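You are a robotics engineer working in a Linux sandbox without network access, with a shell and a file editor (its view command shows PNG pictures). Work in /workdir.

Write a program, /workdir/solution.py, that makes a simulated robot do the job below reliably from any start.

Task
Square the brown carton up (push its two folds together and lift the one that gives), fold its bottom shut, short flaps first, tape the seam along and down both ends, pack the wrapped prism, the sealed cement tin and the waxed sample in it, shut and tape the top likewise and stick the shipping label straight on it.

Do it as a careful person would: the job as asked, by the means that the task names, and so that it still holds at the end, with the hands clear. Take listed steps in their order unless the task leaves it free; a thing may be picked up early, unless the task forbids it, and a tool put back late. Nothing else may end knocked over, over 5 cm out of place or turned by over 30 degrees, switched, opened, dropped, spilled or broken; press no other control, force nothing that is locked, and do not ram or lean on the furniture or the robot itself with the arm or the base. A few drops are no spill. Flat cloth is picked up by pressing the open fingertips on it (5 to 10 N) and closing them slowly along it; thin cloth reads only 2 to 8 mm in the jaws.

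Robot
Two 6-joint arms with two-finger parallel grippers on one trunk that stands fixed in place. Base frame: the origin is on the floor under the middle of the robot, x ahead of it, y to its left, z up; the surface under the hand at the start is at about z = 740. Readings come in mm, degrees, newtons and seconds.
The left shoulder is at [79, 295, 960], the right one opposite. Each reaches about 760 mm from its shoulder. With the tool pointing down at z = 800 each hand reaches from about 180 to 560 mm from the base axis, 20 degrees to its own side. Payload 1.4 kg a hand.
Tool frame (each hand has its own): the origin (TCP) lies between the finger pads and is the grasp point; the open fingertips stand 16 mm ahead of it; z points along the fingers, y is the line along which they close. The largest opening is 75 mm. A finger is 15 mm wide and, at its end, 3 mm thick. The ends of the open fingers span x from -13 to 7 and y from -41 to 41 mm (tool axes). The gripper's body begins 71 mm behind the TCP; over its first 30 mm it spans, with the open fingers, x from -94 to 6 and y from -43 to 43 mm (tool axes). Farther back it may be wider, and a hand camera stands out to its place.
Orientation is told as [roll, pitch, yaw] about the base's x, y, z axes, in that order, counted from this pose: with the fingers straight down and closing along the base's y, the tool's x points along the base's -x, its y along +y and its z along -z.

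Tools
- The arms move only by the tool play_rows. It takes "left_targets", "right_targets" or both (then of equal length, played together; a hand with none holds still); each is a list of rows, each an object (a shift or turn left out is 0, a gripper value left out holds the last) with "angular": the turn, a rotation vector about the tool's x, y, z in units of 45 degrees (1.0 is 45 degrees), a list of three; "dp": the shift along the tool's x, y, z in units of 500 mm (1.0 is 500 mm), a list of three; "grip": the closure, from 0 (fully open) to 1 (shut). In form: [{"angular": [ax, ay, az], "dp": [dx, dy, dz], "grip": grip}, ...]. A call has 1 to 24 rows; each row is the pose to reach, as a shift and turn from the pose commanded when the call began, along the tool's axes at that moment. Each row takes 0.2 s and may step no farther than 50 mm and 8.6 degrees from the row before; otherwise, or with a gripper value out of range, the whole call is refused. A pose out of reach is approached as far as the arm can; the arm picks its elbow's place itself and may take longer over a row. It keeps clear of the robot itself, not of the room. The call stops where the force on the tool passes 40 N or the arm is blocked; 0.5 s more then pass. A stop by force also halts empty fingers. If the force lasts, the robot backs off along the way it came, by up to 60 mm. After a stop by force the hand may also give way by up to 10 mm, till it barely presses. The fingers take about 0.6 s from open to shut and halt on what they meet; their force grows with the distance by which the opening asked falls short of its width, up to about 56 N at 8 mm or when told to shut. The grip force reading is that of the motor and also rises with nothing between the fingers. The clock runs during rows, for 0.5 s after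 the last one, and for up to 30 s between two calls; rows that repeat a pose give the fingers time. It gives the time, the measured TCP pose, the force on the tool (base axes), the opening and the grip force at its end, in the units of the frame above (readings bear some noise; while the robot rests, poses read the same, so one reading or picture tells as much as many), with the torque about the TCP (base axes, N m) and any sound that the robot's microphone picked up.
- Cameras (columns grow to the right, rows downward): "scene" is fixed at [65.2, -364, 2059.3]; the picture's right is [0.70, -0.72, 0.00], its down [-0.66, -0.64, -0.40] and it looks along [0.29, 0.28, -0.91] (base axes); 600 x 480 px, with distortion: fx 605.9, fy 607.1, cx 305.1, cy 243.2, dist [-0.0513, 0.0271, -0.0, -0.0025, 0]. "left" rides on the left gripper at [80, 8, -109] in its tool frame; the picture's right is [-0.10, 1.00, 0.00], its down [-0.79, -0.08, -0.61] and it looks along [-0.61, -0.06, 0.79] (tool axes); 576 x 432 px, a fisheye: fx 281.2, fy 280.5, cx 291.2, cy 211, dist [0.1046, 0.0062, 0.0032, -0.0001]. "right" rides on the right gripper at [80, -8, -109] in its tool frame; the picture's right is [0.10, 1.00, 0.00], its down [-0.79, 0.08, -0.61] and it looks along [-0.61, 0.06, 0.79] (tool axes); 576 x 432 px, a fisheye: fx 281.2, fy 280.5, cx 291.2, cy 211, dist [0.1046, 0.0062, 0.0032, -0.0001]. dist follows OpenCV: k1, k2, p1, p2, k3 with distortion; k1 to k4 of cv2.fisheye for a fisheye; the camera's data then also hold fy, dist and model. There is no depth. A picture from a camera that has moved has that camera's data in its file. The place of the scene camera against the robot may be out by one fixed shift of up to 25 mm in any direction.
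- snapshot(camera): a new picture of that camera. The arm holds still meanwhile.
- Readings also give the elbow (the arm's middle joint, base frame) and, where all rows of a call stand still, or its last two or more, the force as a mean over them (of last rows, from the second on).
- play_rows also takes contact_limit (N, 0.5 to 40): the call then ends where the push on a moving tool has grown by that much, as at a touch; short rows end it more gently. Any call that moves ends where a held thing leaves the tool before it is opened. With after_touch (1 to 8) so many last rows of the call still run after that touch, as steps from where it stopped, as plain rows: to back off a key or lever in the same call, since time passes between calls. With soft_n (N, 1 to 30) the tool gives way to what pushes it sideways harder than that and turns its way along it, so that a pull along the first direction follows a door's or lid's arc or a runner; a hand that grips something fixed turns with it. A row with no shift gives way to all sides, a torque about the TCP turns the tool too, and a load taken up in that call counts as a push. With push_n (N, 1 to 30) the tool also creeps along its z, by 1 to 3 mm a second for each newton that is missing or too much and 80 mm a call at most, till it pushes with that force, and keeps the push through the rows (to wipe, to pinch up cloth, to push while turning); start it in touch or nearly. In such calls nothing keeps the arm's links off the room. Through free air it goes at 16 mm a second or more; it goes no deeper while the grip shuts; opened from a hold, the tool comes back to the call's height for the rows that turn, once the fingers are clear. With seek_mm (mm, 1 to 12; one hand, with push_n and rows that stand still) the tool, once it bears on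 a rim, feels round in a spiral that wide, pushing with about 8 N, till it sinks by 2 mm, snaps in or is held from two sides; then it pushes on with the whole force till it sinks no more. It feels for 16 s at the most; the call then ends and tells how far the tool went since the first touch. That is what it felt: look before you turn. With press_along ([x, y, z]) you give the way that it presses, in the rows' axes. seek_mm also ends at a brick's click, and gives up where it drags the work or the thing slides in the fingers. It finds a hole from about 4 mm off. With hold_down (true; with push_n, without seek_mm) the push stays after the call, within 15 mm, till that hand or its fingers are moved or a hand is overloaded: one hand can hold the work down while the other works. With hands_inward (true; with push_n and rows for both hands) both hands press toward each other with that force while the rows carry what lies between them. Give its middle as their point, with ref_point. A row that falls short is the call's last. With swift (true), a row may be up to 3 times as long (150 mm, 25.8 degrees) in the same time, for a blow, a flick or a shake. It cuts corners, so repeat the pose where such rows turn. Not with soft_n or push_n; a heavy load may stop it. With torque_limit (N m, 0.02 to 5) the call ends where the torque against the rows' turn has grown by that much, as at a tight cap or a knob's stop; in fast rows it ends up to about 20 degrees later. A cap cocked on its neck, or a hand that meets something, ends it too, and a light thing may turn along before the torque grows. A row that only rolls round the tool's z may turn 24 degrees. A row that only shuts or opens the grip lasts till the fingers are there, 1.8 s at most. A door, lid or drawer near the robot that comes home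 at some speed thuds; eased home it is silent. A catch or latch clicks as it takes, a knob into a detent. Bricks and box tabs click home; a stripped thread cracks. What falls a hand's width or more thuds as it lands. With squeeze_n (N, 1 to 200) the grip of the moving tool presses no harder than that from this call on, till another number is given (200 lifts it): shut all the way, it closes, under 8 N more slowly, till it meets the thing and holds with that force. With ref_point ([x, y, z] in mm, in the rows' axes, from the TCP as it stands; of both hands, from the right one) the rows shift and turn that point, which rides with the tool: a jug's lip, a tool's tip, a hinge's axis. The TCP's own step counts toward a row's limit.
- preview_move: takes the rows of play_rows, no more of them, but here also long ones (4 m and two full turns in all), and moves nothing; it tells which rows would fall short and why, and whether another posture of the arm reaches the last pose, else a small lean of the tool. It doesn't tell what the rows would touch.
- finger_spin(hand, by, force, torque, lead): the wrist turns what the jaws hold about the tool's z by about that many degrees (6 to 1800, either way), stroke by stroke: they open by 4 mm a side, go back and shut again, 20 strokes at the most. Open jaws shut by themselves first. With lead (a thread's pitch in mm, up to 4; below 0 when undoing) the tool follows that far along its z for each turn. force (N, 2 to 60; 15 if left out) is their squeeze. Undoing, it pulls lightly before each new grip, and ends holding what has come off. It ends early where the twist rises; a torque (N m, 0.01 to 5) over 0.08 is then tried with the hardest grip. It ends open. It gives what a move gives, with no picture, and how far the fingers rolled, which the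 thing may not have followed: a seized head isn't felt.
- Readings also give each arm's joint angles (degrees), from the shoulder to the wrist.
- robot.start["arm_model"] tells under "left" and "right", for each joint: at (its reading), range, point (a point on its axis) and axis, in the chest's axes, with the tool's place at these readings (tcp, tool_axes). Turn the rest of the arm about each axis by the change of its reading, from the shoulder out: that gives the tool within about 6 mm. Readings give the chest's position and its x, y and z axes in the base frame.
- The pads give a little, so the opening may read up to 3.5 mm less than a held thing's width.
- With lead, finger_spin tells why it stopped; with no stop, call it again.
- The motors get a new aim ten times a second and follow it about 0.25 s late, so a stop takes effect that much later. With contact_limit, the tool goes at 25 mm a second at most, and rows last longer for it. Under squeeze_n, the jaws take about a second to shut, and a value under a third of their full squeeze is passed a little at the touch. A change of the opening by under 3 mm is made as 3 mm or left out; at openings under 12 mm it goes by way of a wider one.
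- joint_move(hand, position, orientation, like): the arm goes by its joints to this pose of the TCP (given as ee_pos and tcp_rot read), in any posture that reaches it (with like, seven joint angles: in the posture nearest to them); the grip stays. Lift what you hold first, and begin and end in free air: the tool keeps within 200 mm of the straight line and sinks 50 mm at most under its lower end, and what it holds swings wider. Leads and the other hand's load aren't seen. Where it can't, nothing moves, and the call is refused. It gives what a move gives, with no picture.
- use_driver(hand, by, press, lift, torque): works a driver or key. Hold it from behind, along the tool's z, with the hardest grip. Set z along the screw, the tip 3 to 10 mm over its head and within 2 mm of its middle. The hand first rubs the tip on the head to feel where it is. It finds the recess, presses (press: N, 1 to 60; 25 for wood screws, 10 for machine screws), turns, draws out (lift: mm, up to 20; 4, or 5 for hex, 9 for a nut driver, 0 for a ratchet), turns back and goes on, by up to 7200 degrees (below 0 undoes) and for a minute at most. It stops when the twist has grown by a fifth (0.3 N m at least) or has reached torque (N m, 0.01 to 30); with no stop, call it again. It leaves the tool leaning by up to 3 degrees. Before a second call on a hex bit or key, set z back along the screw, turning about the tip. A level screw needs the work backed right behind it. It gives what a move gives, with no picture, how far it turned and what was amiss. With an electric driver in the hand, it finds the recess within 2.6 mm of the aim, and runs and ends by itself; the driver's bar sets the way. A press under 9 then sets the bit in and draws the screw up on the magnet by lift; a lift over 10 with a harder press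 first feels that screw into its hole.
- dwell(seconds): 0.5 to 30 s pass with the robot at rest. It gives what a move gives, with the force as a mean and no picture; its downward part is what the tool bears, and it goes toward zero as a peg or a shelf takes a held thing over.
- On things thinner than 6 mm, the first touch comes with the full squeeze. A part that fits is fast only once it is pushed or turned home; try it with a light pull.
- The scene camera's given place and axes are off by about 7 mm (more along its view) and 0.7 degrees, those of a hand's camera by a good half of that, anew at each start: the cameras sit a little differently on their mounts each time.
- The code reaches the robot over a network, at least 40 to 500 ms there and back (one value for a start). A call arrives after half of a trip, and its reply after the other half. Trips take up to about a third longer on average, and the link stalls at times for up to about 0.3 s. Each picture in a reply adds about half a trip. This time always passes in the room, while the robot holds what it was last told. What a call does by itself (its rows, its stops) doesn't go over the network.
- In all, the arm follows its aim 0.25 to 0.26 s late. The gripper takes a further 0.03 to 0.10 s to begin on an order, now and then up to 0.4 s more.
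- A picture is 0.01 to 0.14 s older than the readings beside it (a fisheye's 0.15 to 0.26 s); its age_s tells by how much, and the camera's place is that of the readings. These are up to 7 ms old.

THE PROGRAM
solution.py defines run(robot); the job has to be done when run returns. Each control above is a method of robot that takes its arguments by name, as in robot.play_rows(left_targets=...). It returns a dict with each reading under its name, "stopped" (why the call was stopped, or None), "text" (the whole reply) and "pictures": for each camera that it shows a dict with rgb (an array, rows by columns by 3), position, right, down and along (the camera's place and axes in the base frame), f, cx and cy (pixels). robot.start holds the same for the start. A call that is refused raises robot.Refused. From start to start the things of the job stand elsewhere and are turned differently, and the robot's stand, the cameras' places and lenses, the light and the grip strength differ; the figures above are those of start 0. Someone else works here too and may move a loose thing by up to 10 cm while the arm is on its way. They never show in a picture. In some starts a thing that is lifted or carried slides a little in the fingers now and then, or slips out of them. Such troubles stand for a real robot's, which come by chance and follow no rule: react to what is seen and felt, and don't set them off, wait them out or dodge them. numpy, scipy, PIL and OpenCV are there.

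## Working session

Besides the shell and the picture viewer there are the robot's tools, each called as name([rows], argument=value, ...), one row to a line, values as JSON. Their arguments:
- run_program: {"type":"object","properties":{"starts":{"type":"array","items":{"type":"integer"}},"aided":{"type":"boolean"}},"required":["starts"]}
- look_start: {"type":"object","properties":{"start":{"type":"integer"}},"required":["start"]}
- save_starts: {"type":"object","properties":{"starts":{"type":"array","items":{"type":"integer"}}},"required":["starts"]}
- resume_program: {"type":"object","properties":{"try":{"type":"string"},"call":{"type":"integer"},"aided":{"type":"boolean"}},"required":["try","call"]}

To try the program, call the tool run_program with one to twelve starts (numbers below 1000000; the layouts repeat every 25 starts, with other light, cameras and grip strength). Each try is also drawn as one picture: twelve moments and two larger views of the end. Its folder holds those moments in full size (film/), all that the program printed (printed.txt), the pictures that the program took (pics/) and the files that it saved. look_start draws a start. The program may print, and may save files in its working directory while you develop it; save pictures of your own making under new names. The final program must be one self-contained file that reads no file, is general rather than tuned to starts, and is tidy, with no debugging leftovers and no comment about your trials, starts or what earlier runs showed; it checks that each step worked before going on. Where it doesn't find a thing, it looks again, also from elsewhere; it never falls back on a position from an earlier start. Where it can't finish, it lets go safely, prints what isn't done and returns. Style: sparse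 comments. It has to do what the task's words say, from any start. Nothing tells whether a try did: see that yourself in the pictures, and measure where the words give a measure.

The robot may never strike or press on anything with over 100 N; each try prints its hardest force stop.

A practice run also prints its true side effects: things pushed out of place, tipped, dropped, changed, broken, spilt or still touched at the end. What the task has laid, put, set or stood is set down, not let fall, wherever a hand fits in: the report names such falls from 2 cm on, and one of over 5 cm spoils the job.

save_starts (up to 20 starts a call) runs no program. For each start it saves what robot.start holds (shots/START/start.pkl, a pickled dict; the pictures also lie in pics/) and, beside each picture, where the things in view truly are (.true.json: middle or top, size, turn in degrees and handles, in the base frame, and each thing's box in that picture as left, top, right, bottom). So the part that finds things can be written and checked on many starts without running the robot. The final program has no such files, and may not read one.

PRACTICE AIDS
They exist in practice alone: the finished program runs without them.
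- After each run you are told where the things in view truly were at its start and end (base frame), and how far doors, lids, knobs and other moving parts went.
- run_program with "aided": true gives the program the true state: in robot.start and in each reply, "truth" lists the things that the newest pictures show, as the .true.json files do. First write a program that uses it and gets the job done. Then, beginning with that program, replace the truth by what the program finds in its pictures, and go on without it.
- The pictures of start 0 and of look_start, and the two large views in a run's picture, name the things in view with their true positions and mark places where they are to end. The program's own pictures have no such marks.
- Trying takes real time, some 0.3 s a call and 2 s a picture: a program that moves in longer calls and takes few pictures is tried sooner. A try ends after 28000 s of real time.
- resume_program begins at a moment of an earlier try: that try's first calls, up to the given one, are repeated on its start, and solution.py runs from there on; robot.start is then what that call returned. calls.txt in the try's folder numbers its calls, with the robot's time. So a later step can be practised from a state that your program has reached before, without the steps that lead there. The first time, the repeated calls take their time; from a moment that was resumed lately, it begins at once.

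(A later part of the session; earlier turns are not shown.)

```bash
cd /workdir && cat src/70_tape.py
```

```text
ROLLER, ROLLER_RADIUS = vec(236, -35, 0), 12.0
END, FIRST, CUT, SLIDE = HALF[0] + ROLLER_RADIUS, -56.0, -57.0, 44.0
GUN_TILTS = (0, 8, 15, 22)
STATIONS = [(-END - 30, FIRST, 92), (-END, FIRST, 92), (-END, 12, 92), (-55, 12, 85), (15, 12, 63), (85, 12, 42),
            (END, 10, 36), (END, CUT, 36), (END, CUT, 60), (END + 25, CUT, 60)]


def on_top(x):
    return x, 12, np.interp(x, (-92, -42, 90), (90, 83, 42))


class Stroke:
    """The gun's way over the seam. A step is the roller's x and z, the gun's slope, and its push along x and z."""

    def __init__(self, rig, B, grasp):
        self.rig, self.arm, self.grasp = rig, rig.arm["right"], grasp
        self.S = B @ pose((0, 0, LID), rz(180))
        self.step = vec(-END - 30, FIRST, 92, 0, 0)
        self.brink = next((x for x in range(40, 90, 5) if rig.inland(apply(self.S, (x, 0, 0))) < 20), 90)

    def gun(self, x, z, slope):
        R = np.column_stack([(-cosd(slope), 0, -sind(slope)), (-sind(slope), 0, cosd(slope)), (0, 1, 0)])
        return self.S @ place((x, 0, z), R, ROLLER)

    def hand(self, x, z, slope):
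        return self.gun(x, z, slope) @ self.grasp

    def wrench(self, step):
        force = self.S[:3, 0] * step[3] + UP * step[4]
        return np.r_[force, np.cross(apply(self.gun(*step[:3]), ROLLER) - self.hand(*step[:3])[:3, 3], force) / 1000]

    def roller(self):
        return apply(inv(self.S) @ self.arm.now @ inv(self.grasp), ROLLER)

    def learn(self, off):
        """Takes note that the roller truly lies so far from where it is reckoned."""
        self.grasp = pose(-(self.grasp @ inv(self.arm.now) @ self.S)[:3, :3] @ off) @ self.grasp

    def check_hold(self):
        """Sees by the hub of the roll how the gun has slid or sagged in the fingers, and allows for that."""
        def slid(x):
            return turned(pose(x[:3]), ry(x[3]), arm.grasp[:3, 3])

        arm, view = self.arm, self.rig.look("right")
        view.hide(NOTHING)
        x, _, agreed = fit_outline(lambda x: placed({"red": Gun.looks["red"][1:]}, arm.now @ inv(arm.grasp) @ slid(x)),
                                   vec(5, 3, 2, 5), [view], (18, 10, 6, 3, 2))
        log("   hold", x, round(agreed, 2))  # dev
        require(agreed > 0.4 and abs(x[3]) < 20, "the tape gun has slipped in the fingers")
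        upright, self.grasp = pose(ROLLER - apply(slid(x), ROLLER)) @ self.grasp, inv(slid(x)) @ self.grasp
        if min(arm.solve(self.hand(*key))[1] for key in STATIONS) < 2:
            self.grasp = upright
        arm.hold(arm.held, inv(slid(x)) @ arm.grasp)

    def go(self, *keys, mm=7.0, rest=1):
        """Gives the number of times that the tape was heard coming off the roll."""
        steps, rips = [], self.rig.heard.count("rip")
        for key in map(np.array, keys):
            d = key - self.step
            steps += list(np.linspace(self.step, key, 1 + max(1, math.ceil(max(norm(d[:2]) / mm, abs(d[2]) / 3, norm(d[3:]) / 2))))[1:])
            self.step = key
        self.rig.run({"right": [self.hand(*s[:3]) for s in steps]}, push={"right": [self.wrench(s) for s in steps]}, rest=rest)
        log("   gun", ints(self.step), "at", ints(self.roller()), "F", ints(self.arm.force @ self.S[:3, :3]))  # dev
        behind, above = self.roller()[::2] - self.step[:2]
        require(abs(above) < 25 and abs(behind) < (80 if self.step[0] > 110 else 30), "the tape gun has been held up")
        return self.rig.heard.count("rip") - rips

    def bulk(self, *keys):
        return [Balls(np.vstack([self.arm.bulk(self.arm.solve(self.hand(*key))[0], Gun.width).balls, moved(self.gun(*key), Gun.balls)]))
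                for key in keys]


def stroke_for(rig, B, things):
    """The best tilt of the hand on the gun for taping the carton there."""
    strokes = [(abs(tilt - 8) / 8, Stroke(rig, B, Gun.grasp(tilt))) for tilt in GUN_TILTS]
    tight = min(room(moved(strokes[0][1].gun(*key), Gun.balls), things) for key in STATIONS)
    options = [(cost + max(0, 30 - tight) / 2 + (90 - s.brink) / 5, [s.hand(*key) for key in STATIONS], s.grasp)
               for cost, s in strokes if tight > 8]
    return choose(rig, "right", options, things + [carton_body(B, top=LID)], Gun.width)


def steadying(rig, stroke, things):
    """Where the left hand can wait for the gun to pass, and then hold the carton down."""
    S, left, dice = stroke.S, rig.arm["left"], rig.dice()
    passing = stroke.bulk(*map(on_top, (-55, -10, 35)))
    ending = stroke.bulk(on_top(stroke.brink - 3), (END, CUT, 36), (END + 20, CUT, 60))
    body = [Box(S, (-HALF[0], -HALF[1], -200), (HALF[0], HALF[1], 0))]

    def options():
        for _ in range(900):
            R = leaning(dice, unit(S[:3, 1] * 0.4 - UP), 30)
            x, y = dice.uniform((max(-55, stroke.brink - 110), -60), (stroke.brink - 60, -25))
            T = tip_on(apply(S, (x, y, 0)), R, -UP)
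            wait = shifted(T, UP * 25 + S[:3, 1] * (-105 - y))
            q, spare = left.solve(wait)
            if spare > 2 and rig.inland(apply(S, (x, y, 0))) > 20 and room(left.balls(q, 0), passing) > 20:
                yield 10 * (1 + R[2, 2]) - x / 15 - y / 8, [wait, (T, body)], (wait, T)
    return choose(rig, "left", itertools.islice(options(), 60), things + ending, 0, clear=30, least=12)


def taping_cost(rig, B, things):
    """That takes in what follows: steadying the light carton and turning it over, or labelling the full one."""
    things = rig.things(rig.carton, rig.gun, *rig.items)
    cost, grasp = stroke_for(rig, B, things)
    bottom = [lambda: steadying(rig, Stroke(rig, B, grasp), things)[0] / 2, lambda: tipping_cost(rig, B, things) / 2]
    slid = B @ pose((SLIDE + 8, 0, 0))
    top = [lambda: max(0, 10 - room(moved(slid, wire(rig.carton.boxes)), things)), lambda: min(30, label_cost(rig, slid, things) / 3)]
    return total_of(lambda: cost, lambda: pin_for(rig, B, things)[0], *(bottom if rig.carton.lower == OPEN else top))


def gun_mover(rig, goal):
    gun, things = rig.gun, rig.things(rig.gun, *rig.items)
    return min((hold_for(rig, h, gun, Gun.grasps(), gun.T, blend(gun.T, goal, 0.5), goal, things=things) + (h,) for h in HANDS),
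               key=lambda plan: plan[0])


def free_gun(rig, *places):
    """Moves the items away from these places of the gun, and from where the jaws take its handle."""
    balls = np.vstack([Gun.balls + (0, 0, 0, 8), (35, 0, 0, 48)])
    make_room(rig, [rig.carton.T], *[Balls(moved(T, balls)) for T in places])


def move_gun(rig, goal):
    """Slides the gun over the table, or carries it where something is in the way."""
    gun, (_, grasp, hand) = rig.gun, gun_mover(rig, goal)
    require(grasp is not None, "the tape gun is out of reach")
    free_gun(rig, gun.T, goal)
    apart = [min(gun.distance(blend(gun.T, goal, t), other) for other in rig.loose(gun)) for t in np.linspace(0, 1, 9)]
    take(rig, hand, gun, grasp)
    if min(apart) < min(5, apart[0] - 3):
        rig.go(hand, from_above(rig.arm[hand].goal)[0], mm=12)
        bring_over(rig, hand, goal)
    set_down(rig, hand, goal)
    rig.find(gun, [rig.look("scene"), rig.look(hand)])


def return_gun(rig):
    """Brings the gun to its place, in stages if the wrist cannot turn it at once."""
    gun = rig.gun
    for _ in range(7):
        stages = (blend(gun.T @ pose(gun.middle), gun.home @ pose(gun.middle), t) @ pose(-gun.middle) for t in (1, 0.75, 0.5, 0.3))
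        goal = next((T for T in stages if gun_mover(rig, T)[0] < 70 and all(gun.distance(T, t) > 0 for t in rig.loose(gun, *rig.items))), None)
        mm, deg = (38, 22) if goal is None else (22, 15)
        if norm(apply(gun.T, gun.middle) - apply(gun.home, gun.middle)) < mm and close(gun, gun.home, mm + 13, deg):
            return
        if goal is None:
            draw(rig, gun, lambda T: gap(T, gun.home)[0] / 5)
        else:
            move_gun(rig, goal)
    raise Trouble("the tape gun is not back in its place")


def ready_gun(rig, grasp):
    """Turns the gun till the wrist can take it as the taping needs."""
    gun = rig.gun

    def cost(T):
        return hold_for(rig, "right", gun, [(0, grasp)], T, turned(T, rz(-5), T[:3, 3]), things=rig.things(gun, *rig.items))[0]

    for patience in (12, 30, 60):
        if cost(gun.T) > patience:
            there, goal = find_place(gun.at, [(*gun.home[:2, 3], heading(gun.home) + 30)], (25, 25, 12), lambda T: footing(rig, gun, T, rig.items, 15),
                                     lambda T: total_of(lambda: 2 * cost(T), lambda: gun_mover(rig, T)[0]))
            log("gun", where(gun.T), round(min(999, cost(gun.T))), "to", goal is not None and where(goal), round(min(there, 999)))  # dev
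            if goal is None:
                return_gun(rig)
            elif cost(goal) + 6 < cost(gun.T):
                move_gun(rig, goal)
    free_gun(rig, gun.T)
    require(hold_for(rig, "right", gun, [(0, grasp)], gun.T)[0] < math.inf, "the tape gun cannot be taken")


def put_gun_down(rig):
    """Lays the gun where it was taken, or near there if the carton has come too close."""
    gun, arm = rig.gun, rig.arm["right"]

    def ground(T):
        return 0 if min(gun.distance(T, other) for other in rig.loose(gun)) > 15 and rig.inland(apply(T, gun.middle)) > 40 else math.inf

    def reach(T):
        return 0 if min(arm.solve(P)[1] for P in from_above(T @ arm.grasp)) > 2 else math.inf

    if gun.distance(gun.T, rig.carton) < 15:
        gun.T = cheapest([(99, gun.T), find_place(gun.at, [(*gun.T[:2, 3], heading(gun.T))], (15, 15, 8), ground, reach)])[1]
    bring_over(rig, "right", gun.T)
    set_down(rig, "right", gun.T)


def tape(rig):
    """Shuts the long flaps and runs the gun up one end, along the seam and down the other end."""
    carton, right = rig.carton, rig.arm["right"]
    position(rig, taping_cost, taping_place(carton), dragging if carton.upper == SHUT else carrying, 70)
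    B, things = carton.T, rig.things(carton, rig.gun)
    grasp, pin = stroke_for(rig, B, things)[1], pin_for(rig, B, things)[1]
    require(grasp is not None and pin, "the seam is out of reach")
    steady = steadying(rig, Stroke(rig, B, grasp), things)[1] if carton.lower == OPEN else None
    ready_gun(rig, grasp)
    take(rig, "right", rig.gun, grasp)
    rig.go("right", shifted(right.goal, UP * 90), mm=12)
    pin_flaps(rig, pin)
    run_seam(rig, Stroke(rig, B, right.grasp), things + [carton_body(B, top=LID)], steady)
    put_gun_down(rig)
    require(taped(carton, rig.review()[:1], SEAM), "there is no tape on the seam")
    carton.tapings += 1
    # The bottom's first end faces away from both hands; that the tape took there has been heard.
    if carton.lower != OPEN:
        check_end(rig, "right", 1, (265, -110, 160))
    check_end(rig, "left", -1, (-270, 0, 190))
    rig.park()


def check_end(rig, hand, end, eye):
    """Makes sure, from near the eye, that the tape goes down an end wall."""
    carton, wall = rig.carton, vec(end * HALF[0], 0, 10)
    views = rig.peek(hand, apply(carton.T, wall), apply(carton.T, eye))
    facing = [view for view in views if end * unit(apply(inv(carton.T), view.T[:3, 3]) - wall)[0] > 0.35]
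    tail = [(wall[0], 0, LID - down) for down in range(10, 53 if carton.tapings < 3 else 38)]
    log("   end", end, [(ints(e), round(unit(e - wall)[0], 2)) for view in views for e in [apply(inv(carton.T), view.T[:3, 3])]])  # dev
    require(taped(carton, facing, tail), "the tape does not reach down an end")


def taping_place(carton):
    return [(450, -100, -30) if carton.lower == OPEN else (480, -170, -60)]


def run_seam(rig, stroke, things, steady):
    left = rig.arm["left"]
    rig.travel("right", stroke.hand(*stroke.step[:3]), things, speed=0.7)
    stroke.check_hold()
    stroke.go((-END, FIRST, 92, 0, 0), (-END, FIRST, 92, 6.5, 0), rest=3)
    stroke.learn(vec(-END - stroke.roller()[0], 0, 0))
    rips = stroke.go((-END, -36, 92, 6.5, 1), mm=1.5)
    rips += stroke.go((-END, -8, 92, 6.5, 1), (-END, 2, 92, 3, 1), (-END + 3, 18, 91, 0.5, 0), (-98, 19, 90, 0.5, 0), mm=5)
    require(rips, "the tape has not taken on the first end")
    stroke.go((-95, 12, 90, 0.5, 0), (-92, 12, 90, 0.5, -4), (-85, 12, 89, 0.5, -7), (-42, 12, 83, 0.5, -7))
    rig.carton.fold(SHUT)
    trace(rig, "on")  # dev
    rig.run({"left": [left.aim] * 3}, push={"left": [-UP * 12, -UP * 6, UP * 0]})
    rig.go("left", shifted(left.goal, UP * 25 + stroke.S[:3, 0] * 20))
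    rig.travel("left", steady[0] if steady else rig.parks["left"], things, opening=0 if steady else 75)
    stroke.check_hold()
    if steady:
        stroke.go((*on_top(stroke.brink), 0.5, -7))
        rig.go("left", shifted(steady[1], UP * 20))
        rig.go("left", steady[1], mm=7)
        rig.run({"left": [steady[1]] * 4}, push={"left": [-UP * force for force in (4, 8, 13, 18)]})
    stroke.go((*on_top(90), 0.5, -7))
    stroke.check_hold()
    stroke.learn(UP * (9.5 - stroke.roller()[2]))
    trace(rig, "held")  # dev
    stroke.go((106, 12, 38, 0.5, -6), (114, 13, 36, 0, 0), (END, 10, 36, 0, 0), (END, -12, 36, 0, -1), mm=5)
    stroke.go((END - 6, -14, 36, -3.5, -1), mm=2, rest=2)
    # The tape takes only under a firm push. The full carton cannot be held here, so the roller keeps it sliding.
    push, slide = (-8, 0) if steady else (-4.7, SLIDE)
    wall = np.clip(stroke.roller()[0] + 1, END - 16, END)
    for z, ahead in ((-18, 0.27), (-30, 0.4), (-41, 0.58), (-49, 0.8), (CUT, 1)):
        stroke.go((wall - slide * ahead, z, 36, push, -1), mm=1.5)
    stroke.go((wall - slide, CUT, 60, -3.5, -1))
    rig.carton.T = rig.carton.T @ pose((wall - stroke.roller()[0], 0, 0))
    stroke.go((wall - slide, CUT, 60, 0, 0), (END + 25, CUT, 60, 0, 0))
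    trace(rig, f"cut {rips}")  # dev
    if steady:
        rig.run({"left": [steady[1]] * 3}, push={"left": [-UP * 12, -UP * 6, UP * 0]})
        rig.go("left", shifted(steady[1], UP * 20), steady[0])
        rig.park("left")


def taped(carton, views, line):
    """Whether a line shows tape, which even through its gloss is redder than the card beside it, wherever it is in view."""
    bare = 0
    for view in views:
        px = view.project(apply(carton.T, np.array(line)[:, None] + np.outer((0, -8, 8, -56, -44, 44, 56), (0, 1, 0))))
        redness = np.where(view.sample(px, view.clear) > 0.9, view.sample(px, tones(view)) @ (1, -2.5, 0), np.nan)
        redness = redness[np.isfinite(redness[:, :3]).all(1) & (np.isfinite(redness[:, 3:]).sum(1) > 1)]
        contrast = np.array([np.abs(row[:3] - np.nanmedian(row[3:])).max() for row in redness])
        log("   tape", "".join(str(int(min(9, 10 * c))) for c in contrast))  # dev
        bare += (contrast < max(0.09, np.median(contrast) / 2)).sum() if len(contrast) else 0
    return bare < 3
```

```bash
cd /workdir && cat src/40_rig.py && cat dry.py
```

```text
class Trouble(Exception):
    pass


def require(condition, complaint):
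    if not condition:
        raise Trouble(complaint)


# Per joint: how far friction holds it behind its command, its droop, its play (degrees), its stiffness (N m / rad).
FRICTION = vec(0.38, 1.05, 0.95, 1.28, 1.12, 0.87)
DROOP = vec(0, 0.22, 0.2, 0.05, 0, 0)
PLAY = vec(0.17, 0.06, 0.03, 0.05, 0.08, 0.08)
STIFFNESS = vec(80, 80, 80, 10, 10, 10)
FLEX = 0.5  # mm/N by which the links bend unseen by the motors
USUAL_POSTURE = vec(5, 15, 95, 70, 90, 0)
TRUNK = [Box(pose(), (-200, -400, 0), (124, 400, 900)), Box(pose(), (-200, -400, 790), (167, 400, 878)), Drum((-20, 0), 60, 1700)]
TABLE_TOP = Box(pose(), (0, -2000, 0), (2000, 2000, TABLE))
NOTHING = np.zeros((0, 4))


def friction(q):
    return FRICTION + vec(0, 0.9 * sind(q[1]), 0, 0, 0, 0)


def between(A, B, mm=30.0, deg=5.0):
    d, a = gap(A, B)
    n = max(1, math.ceil(max(d / mm, a / deg)))
    return [blend(A, B, (k + 1) / n) for k in range(n)]


def through(poses, mm=30.0, deg=5.0):
    return [T for A, B in zip(poses, poses[1:]) for T in between(A, B, mm, deg)]


class Arm:
    """State of one arm. Poses are true ones; `error` (joint offsets, base, camera mount) maps readings to them."""

    def __init__(self, hand, reply):
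        self.hand = hand
        self.set_error(np.zeros(18))
        self.lean = np.zeros(6)
        self.read(reply)
        self.command = self.q.copy()
        self.aim = self.q.copy()
        self.sure = False
        self.hold(None)

    def hold(self, thing, grasp=None):
        """Notes what is in the jaws and, if the hand bears it, the hand's pose in that thing's frame."""
        self.held, self.grasp = thing, grasp
        self.load = NOTHING if grasp is None else moved(inv(grasp), thing.balls)

    def set_error(self, error):
        self.error = error
        base = arm_base(self.hand)
        self.drift = (fk(self.hand, USUAL_POSTURE + error[:6]) - fk(self.hand, USUAL_POSTURE))[:3, 3]
        self.base = pose(base - self.drift + error[6:9], rotvec(error[9:12])) @ pose(-base)
        self.unbase = inv(self.base)
        self.mount = pose(error[12:15], rotvec(error[15:18]))

    def read(self, reply):
        h = self.hand
        self.told = read_pose(reply, h)
        self.q = read_joints(reply, h)
        finer = ik(h, self.told)[0]
        if np.abs(finer - self.q).max() < 0.4:
            self.q = finer
        self.force = np.array(reply.get(h + "_mean force", reply[h + "_force"]), float)
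        self.opening = reply[h + "_opening"]

    def stray(self, q):
        """The readings allow for the drift that the joint offsets cause, but less and less as the arm stretches out."""
        half = max(0, q[2] - FORE_BEND) / 2
        yaw, lean = SIDE[self.hand] * q[0], q[1] + half
        outward = (self.drift[0] * cosd(yaw) + self.drift[1] * sind(yaw)) * sind(lean) + self.drift[2] * cosd(lean)
        return max(0, 1 - 38.7 * sind(half) / (abs(outward) + 1e-6))

    def at(self, q):
        return shifted(self.base @ fk(self.hand, q + self.error[:6]), self.drift * self.stray(q))

    def solve(self, T):
        stray = 0.0
        for _ in range(4):
            q, spare = ik(self.hand, self.unbase @ shifted(T, -self.drift * stray))
            q, before = q - self.error[:6], stray
            stray = self.stray(q)
            if abs(stray - before) < 0.03:
                break
        return q, min(spare if q[2] < 20 else 99, (q - JOINT_LOW).min(), (JOINT_HIGH - q).min())

    @property
    def now(self):
        return self.at(self.q - PLAY * self.lean)

    @property
    def goal(self):
        return self.at(self.aim)

    @property
    def miss(self):
        return gap(self.now, self.goal)[0]

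    def give(self, q):
        """How far (mm) the tool gives to a newton."""
        J = jacobian(self.hand, q)[:3]
        return 1000 * (J / STIFFNESS) @ J.T + FLEX * np.eye(3)

    def force_for(self, shift):
        return np.linalg.solve(self.give(self.q), shift)

    def balls(self, q=None, opening=None):
        q = self.q if q is None else q
        tool = np.vstack([hand_balls(self.hand, round(self.opening if opening is None else opening)), self.load])
        links = arm_balls(self.hand, q + self.error[:6])
        outward = np.minimum(np.linalg.norm(links[:, :2] - arm_base(self.hand)[:2], axis=1, keepdims=True) / 400, 1)
        return np.vstack([moved(self.at(q), tool), links + (moved(self.base, links) - links) * outward])

    def bulk(self, q=None, opening=None):
        """A coarse cover, as an obstacle for the other arm."""
        q = self.q if q is None else q
        half = (self.opening if opening is None else opening) / 2
        fingers = np.array([(x, s * (half + y), z, r) for s in (-1, 1) for x, y, z, r in
                            ((-4, 0, 4, 13), (-10, 4, -20, 19), (-12, 12, -50, 27), (-50, 8, -55, 27))])
        rest = self.balls(q, opening)
        return Balls(np.vstack([moved(self.at(q), fingers), rest[rest[:, 3] > 0]]))


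class Rig:
    def __init__(self, robot):
        self.robot = robot
        self.arm = {h: Arm(h, robot.start) for h in HANDS}
        self.scene_error = pose()
        self.rng = np.random.default_rng(0)
        self.heard = []
        self.tints = {}

    def call(self, name, **args):
        reply = getattr(self.robot, name)(**args)
        dev_reply(self, name, reply)  # dev
        for line in re.findall(r"heard: (.*)", reply["text"]):
            self.heard += line.split(", ")
        if "left_ee_pos" in reply:
            for arm in self.arm.values():
                arm.read(reply)
        return reply

    def other(self, hand):
        return self.arm["left" if hand == "right" else "right"]

    def look(self, camera):
        view = View(self.call("snapshot", camera=camera)["pictures"][camera])
        view.camera = camera
        view.joints = {h: a.q - PLAY * a.lean for h, a in self.arm.items()}
        view.openings = {h: a.opening for h, a in self.arm.items()}  # dev
        if camera in HANDS:
            view.mount = inv(self.arm[camera].told) @ view.told
        self.aim_view(view)
        view.hide(np.vstack([arm.bulk().balls for arm in self.arm.values()]))
        view.tints = self.tints
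        dev_view(self, view)  # dev
        return view

    def aim_view(self, view):
        if view.camera in HANDS:
            arm = self.arm[view.camera]
            view.T = arm.at(view.joints[view.camera]) @ view.mount @ arm.mount
        else:
            view.T = view.told @ self.scene_error

    def resync(self, hand):
        """Makes the commanded pose known again; needs free air."""
        arm = self.arm[hand]
        if arm.sure:
            return
        q = np.clip(arm.q, JOINT_LOW + 1, JOINT_HIGH - 1)
        T = fk(hand, q)
        try:
            self.call("joint_move", hand=hand, position=T[:3, 3].tolist(),
                      orientation=told_angles(T[:3, :3]).tolist(), like=np.insert(q, 2, 0).tolist())
        except self.robot.Refused:
            log("resync refused"); DEV["n"] += 1  # dev
            return
        arm.command, arm.aim, arm.lean, arm.sure = q, arm.q.copy(), np.zeros(6), True

    def commands(self, arm, joints, pushes, lean):
        """Commands that lead the joints by their friction and by the give under load."""
        out, last = [], arm.aim
        for q, push in zip(joints, pushes):
            lean = np.clip(lean + (q - last) / 0.15, -1, 1)
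            last = q
            wrench = np.zeros(6)
            wrench[:len(push)] = push
            if arm.grasp is not None:
                lever = fk(arm.hand, q)[:3, :3] @ apply(inv(arm.grasp), arm.held.middle) / 1000
                wrench += arm.held.weight * np.r_[UP, np.cross(lever, UP)]
            give = np.degrees(jacobian(arm.hand, q).T @ wrench / STIFFNESS) if wrench.any() else 0.0
            out.append((np.clip(q + lean * friction(q) - DROOP + give, JOINT_LOW + 0.5, JOINT_HIGH - 0.5), q, lean))
        return out

    def run(self, paths, opening=None, push=None, rest=1):
        """Plays poses (or joint angles) for one or both hands, leading them so that they push with the given wrenches."""
        count = max(len(p) for p in paths.values()) + rest

        def padded(items):
            return list(items) + [items[-1]] * (count - len(items))

        plans, grips = {}, {}
        for h, path in paths.items():
            arm = self.arm[h]
            joints = [np.clip(p if np.ndim(p) == 1 else arm.solve(p)[0], JOINT_LOW, JOINT_HIGH) for p in path]
            dev_reach(arm, path)  # dev
            force = (push or {}).get(h, np.zeros(3))
            plans[h] = self.commands(arm, padded(joints), padded(force if isinstance(force, list) else [force]), arm.lean)
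            value = (opening or {}).get(h)
            grips[h] = padded(value if isinstance(value, list) else [value])
        steps, last = [], {h: self.arm[h].command for h in paths}
        for k in range(count):
            gaps = [gap(fk(h, last[h]), fk(h, plans[h][k][0])) for h in paths]
            n = max(1, math.ceil(max(max(d / 46, a / 7.9) for d, a in gaps)))
            for i in range(1, n + 1):
                steps.append({h: (last[h] + (plans[h][k][0] - last[h]) * i / n, *plans[h][k][1:], grips[h][k])
                              for h in paths})
            last = {h: plans[h][k][0] for h in paths}
        size = math.ceil(len(steps) / math.ceil(len(steps) / 24))
        size = DEV.get("chunk") or size  # dev
        while steps:
            stopped, done = self.play(steps[:size])
            if DEV.get("chunk"): DEV["trace"](self)  # dev
            if stopped and ("left the tool" not in stopped or any(self.arm[h].held for h in paths)):
                raise Trouble(stopped)
            steps = steps[done:]

    def play(self, steps):
        args = {}
        for h in steps[0]:
            origin, rows = inv(fk(h, self.arm[h].command)), []
            for step in steps:
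                D = origin @ fk(h, step[h][0])
                rows.append({"dp": (D[:3, 3] / 500).tolist(), "angular": (rotlog(D[:3, :3]) / 45).tolist()})
                if step[h][3] is not None:
                    rows[-1]["grip"] = float(np.clip(1 - step[h][3] / 75, 0, 1))
            args[h + "_targets"] = rows
        reply = self.call("play_rows", **args)
        row = re.search(r"in row (\d+)", reply["stopped"] or "")
        for h, arm in self.arm.items():
            if reply["stopped"]:
                track = [arm.command] + [step[h][0] if h in step else arm.command for step in steps]
                track = [a + (b - a) * t for a, b in zip(track, track[1:]) for t in np.linspace(0, 1, 9)]
                reached = min(track, key=lambda q: norm(fk(h, q)[:3, 3] - arm.told[:3, 3]))
                arm.command = arm.q.copy() if "now the measured one" in reply["text"] else reached
                arm.aim, arm.lean, arm.sure = arm.q.copy(), np.zeros(6), False
            elif h in steps[0]:
                arm.command, arm.aim, arm.lean = steps[-1][h][:3]
                arm.sure &= f"{h} hand out of reach" not in reply["text"]
        dev_moved(self, list(steps[0]), reply)  # dev
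        return reply["stopped"], max(1, int(row[1]) - 1) if row else len(steps)

    def go(self, hand, *poses, mm=30.0, deg=5.0, opening=None, push=np.zeros(3), rest=1):
        self.run({hand: through([self.arm[hand].goal, *poses], mm, deg)}, {hand: opening}, {hand: push}, rest)

    def go_both(self, left, right, mm=30.0, deg=5.0, **options):
        ends = {"left": left, "right": right}
        n = max(len(between(self.arm[h].goal, ends[h], mm, deg)) for h in HANDS)
        self.run({h: [blend(self.arm[h].goal, ends[h], (k + 1) / n) for k in range(n)] for h in HANDS}, **options)

    def follow(self, paths, push, most, rows=3, opening=None):
        """Plays paths against a load, adding up to `most` newtons to the expected push where a hand falls behind."""
        extra = {h: np.zeros(3) for h in paths}
        for k in range(0, max(map(len, paths.values())), rows):
            self.run({h: path[k:k + rows] for h, path in paths.items()}, {h: opening and opening[k:k + rows] for h in paths},
                     {h: [force + extra[h] for force in push[h][k:k + rows]] for h in paths}, rest=0)
            for h in paths:
                require(self.arm[h].miss < 25, f"the {h} hand is held up")
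                extra[h] = limited(extra[h] + 0.7 * self.arm[h].force_for((self.arm[h].goal - self.arm[h].now)[:3, 3]), most)
            if opening: log("   follow", ints((self.arm[h].now - self.arm[h].goal)[:3, 3] @ self.carton.T[:3, :3]), extra[h] @ self.carton.T[:3, :3])  # dev

    def trim(self, *hands, within=3.5, tries=2):
        """Nudges the joints that friction has left off their aim."""
        for _ in range(tries):
            step = {}
            for arm in (self.arm[h] for h in hands):
                if arm.miss > within:
                    miss, lead = arm.aim - arm.q + PLAY * arm.lean, arm.command - arm.q
                    way, off = np.sign(miss), np.abs(miss) > np.where(miss * arm.lean > 0, 0.1, 0.35)
                    command = arm.q + miss + way * np.maximum(way * lead, 0.85 * friction(arm.q) - way * DROOP)
                    step[arm.hand] = (np.where(off, command, arm.command), arm.aim, np.where(off, way, arm.lean), None)
            if not step:
                return
            self.play([{h: ((self.arm[h].command + row[0]) / 2, *row[1:]) for h, row in step.items()}, step, step])

    def grip(self, hand, opening):
        self.run({hand: [self.arm[hand].aim]}, {hand: opening}, rest=2)

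    def plan(self, hand, end, things, margin=20.0, opening=None):
        """A way for the joints from the present aim to `end` that keeps clear of the things."""
        arm = self.arm[hand]
        things = list(things) + TRUNK + [TABLE_TOP, self.other(hand).bulk()]
        ends = [arm.aim, end]

        def rooms(q):
            balls = arm.balls(q, opening)
            return np.array([room(balls, [t]) for t in things])

        tips = [arm.at(q) for q in ends]
        slack = [np.minimum(rooms(q) - 1.5, margin) for q in ends]

        def free(q):
            T = arm.at(q)
            need = np.full(len(things), margin)
            for tip, near in zip(tips, slack):
                need = np.minimum(need, near + 0.25 * norm(T[:3, 3] - tip[:3, 3]))
            return self.unfolded(hand, q) and (rooms(q) >= need).all()

        def clear(a, b):
            n = math.ceil(reach_of(b - a) / 14)
            order = sorted(range(1, n + 1), key=lambda k: -(k & -k))
            return all(free(a + (b - a) * k / n) for k in order)

        if clear(*ends):
            return ends
        trees = [[(ends[0], None)], [(ends[1], None)]]
        low = np.maximum(np.minimum(*ends) - vec(30, 45, 40, 45, 35, 35), JOINT_LOW + 3)
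        high = np.minimum(np.maximum(*ends) + vec(25, 15, 35, 35, 35, 35), JOINT_HIGH - 3)

        def grow(tree, target, limit):
            node = min(tree, key=lambda n: reach_of(n[0] - target))
            for _ in range(limit):
                far = reach_of(target - node[0])
                q = target if far < 60 else node[0] + (target - node[0]) * 60 / far
                if not clear(node[0], q):
                    break
                node = (q, node)
                tree.append(node)
                if far < 60:
                    return node, True
            return node, False

        for turn in range(900):
            side = turn % 2
            target = self.rng.uniform(low, high)
            if turn < 8:
                T = tips[side]
                target, spare = arm.solve(shifted(T, [UP * 90, -T[:3, 2] * 90, UP * 160, UP * 70 - T[:3, 2] * 110][turn // 2]))
                if spare < 1:
                    continue
            a, _ = grow(trees[side], target, 4)
            b, met = grow(trees[1 - side], a[0], 40)
            if met:
                break
        else:
            return None
        halves = []
        for node in ((a, b) if side == 0 else (b, a)):
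            halves.append([])
            while node is not None:
                halves[-1].append(node[0])
                node = node[1]
        way = halves[0][::-1] + halves[1][1:]
        for _ in range(40):
            i, j = sorted(self.rng.integers(0, len(way), 2))
            if j > i + 1 and clear(way[i], way[j]):
                way[i + 1:j] = []
        return way

    @staticmethod
    def unfolded(hand, q):
        """Whether the hand and its camera stay clear of their own arm."""
        shoulder, elbow, pitch, _, T = arm_chain(hand, q)
        links = np.array([a + (b - a) * t for a, b in ((shoulder - UP * 60, elbow), (elbow, pitch)) for t in (0, 0.2, 0.4, 0.6, 0.8)])
        ends = apply(T, [CAMERA_AT[hand], TIP])
        return np.linalg.norm(links[:, None] - ends, axis=-1).min() > 105

    def travel(self, hand, target, things, margin=20.0, opening=None, speed=1.0, rest=1):
        arm = self.arm[hand]
        end = target if np.ndim(target) == 1 else arm.solve(target)[0]
        widest = max(arm.opening, opening or 0)
        way = self.plan(hand, end, things, margin, widest) or self.plan(hand, end, things, margin / 3, widest)
        require(way, f"no free way for the {hand} hand")
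        path = []
        for a, b in zip(way, way[1:]):
            d, turn = np.sum([gap(fk(hand, a + (b - a) * t), fk(hand, a + (b - a) * (t + 0.25))) for t in (0, 0.25, 0.5, 0.75)], 0)
            n = max(1, math.ceil(max(d / 40, turn / 7, np.abs(b - a).max() / 8) / speed))
            path += [a + (b - a) * (k + 1) / n for k in range(n)] + [b]
        self.run({hand: path[:-1]}, {hand: opening}, rest=rest)
        if not arm.sure or arm.miss > 15:
            log("   desync", hand, arm.sure, round(arm.miss))  # dev
            arm.sure = False
            self.resync(hand)
            self.run({hand: list(np.linspace(arm.q, end, 4))}, rest=rest)


def reach_of(dq):
    """Roughly how far (mm) a change of the joints moves the hand."""
    return norm(dq * vec(9, 9, 7, 4.5, 3.3, 2.2))
"""dry.py [-v] layout|mark.pkl ... : the whole job on ideal kinematics, no physics"""
import sys; exec(open('/workdir/dev.py').read())
V='-v' in sys.argv; OUT=[]
def log(*a):
    if V and not str(a[0]).startswith(('   gun','   took','   open','   follow')): print(*a)
    if a[0]=='position': DEV['pos']=f'{a[2]}{a[4]}'
    if a[0] in('shift','gun','drawn'): OUT.append(a[0][0].upper())
SEED=int(os.environ.get('SEED',0)); noise=np.random.default_rng(1+SEED)
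def play(self,steps):
    for h in steps[0]:
        a=self.arm[h]; a.command,a.aim,a.lean=steps[-1][h][:3]; a.q=a.aim.copy()
        if steps[-1][h][3] is not None: a.opening=steps[-1][h][3]
        if a.held and a.grasp is not None: a.opening=a.held.width
    DEV['rows']=DEV.get('rows',0)+len(steps)+3
    return None,len(steps)
def dev_reach(arm,path):
    sp=min([arm.solve(p)[1] for p in path if np.ndim(p)==2]+[0])
    if sp<-1: OUT.append(f'!{sys._getframe(2).f_code.co_name}/{sys._getframe(3).f_code.co_name}{sp:.0f}')
def review(s):
    s.park(); s.carton.T=nudged(s.carton.T,noise.normal(0,(3,3,1))); s.guesses=[]
    if s.carton.T[2,2]>.9 and abs(wrap(heading(s.carton.T)+80))>90: s.carton.T=s.carton.T@pose(R=rz(180))
    return []
Cell.peek=lambda *a:[]; Stroke.check_hold=lambda s:0; Rig.play=play; Rig.look=Cell.watch=Cell.find=Rig.call=Rig.resync=lambda *a,**k:None; Cell.review=review; Cell.sight=lambda s,h,t:t.T
upstanding=lambda r:r.review() or []; taped=labelled=lambda *a:True; confirm_taken=lambda *a:0
def _in(s,i,v): i.loose,i.packed=False,True; s.carton.weight+=i.weight
Cell.look_inside=_in
exec(open('/workdir/exp/drypatch.py').read())
def meddle(s,t):
    """the other person"""
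    if not SEED or noise.random()>.12: return
    for _ in range(50):
        T=turned(shifted(t.T,rz(noise.uniform(0,360))@(noise.uniform(25,100),0,0)),rz(noise.normal(0,3)),t.T[:3,3])
        if all(t.distance(blend(t.T,T,u),o)>min(2,t.distance(t.T,o)-.1) for o in s.loose(t) for u in(.3,.6,1)) and s.inland(apply(T,t.middle))>40:
            t.T=T; raise Trouble('moved '+t.name.split()[-1]+where(T))
def _sight(s,h,t): meddle(s,t); return t.T
def _watch(s,*h):
    if noise.random()<.3: meddle(s,noise.choice([t for t in s.loose(s.leaflet,s.feeder) if t is not s.carton or os.environ.get('BOX')] or [s.gun]))
Cell.sight=_sight; Cell.watch=_watch
_req=require
def require(c,m): _req(c or 'in the jaws' in m or 'not taken' in m,m)
for name in [a for a in sys.argv[1:] if a!='-v']:
    rig=Cell(FakeRobot(20)); k0=thaw(rig,open(name if '.pkl' in name else f'lay/{name}.pkl','rb').read())['k']; OUT.clear(); t0=time.time(); DEV['rows']=0
    noise=np.random.default_rng([SEED,sum(name.encode())])
    if name.isdigit(): rig.clear_view(load_view(f'shots/{name}/pics/000_scene.png'))
    for h,a in rig.arm.items(): a.q=a.aim=a.command=a.solve(rig.parks[h])[0]
    for k,(n,step) in list(enumerate(STEPS))[k0:]:
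        t=time.time(); DEV['pos']=''; open(f'/tmp/st_{name.split("/")[-1]}_{k}.pkl','wb').write(freeze(rig,k=k))
        try:
            for again in range(6):
                try:
                    if again: let_go(rig)
                    step(rig); break
                except Trouble as e:
                    if again==5: raise
                    rig.setbacks+=1
                    if f'[{e}]' not in OUT: OUT.append(f'[{e}]')
        except Trouble as e: OUT.append(f'FAIL {k} {e} {[f.name for f in traceback.extract_tb(e.__traceback__)][1:-2]}'); open(f'/tmp/st_{name.split("/")[-1]}_f.pkl','wb').write(freeze(rig,k=k)); break
        if k in(2,3,4,7,10,11,13): OUT.append(DEV['pos'])
        if V: print('==',k,n,f'{time.time()-t:.0f}s')
    print(name[-20:],*OUT,f'{time.time()-t0:.0f}s',f"{DEV['rows']/5:.0f}s"*V,flush=True)
```

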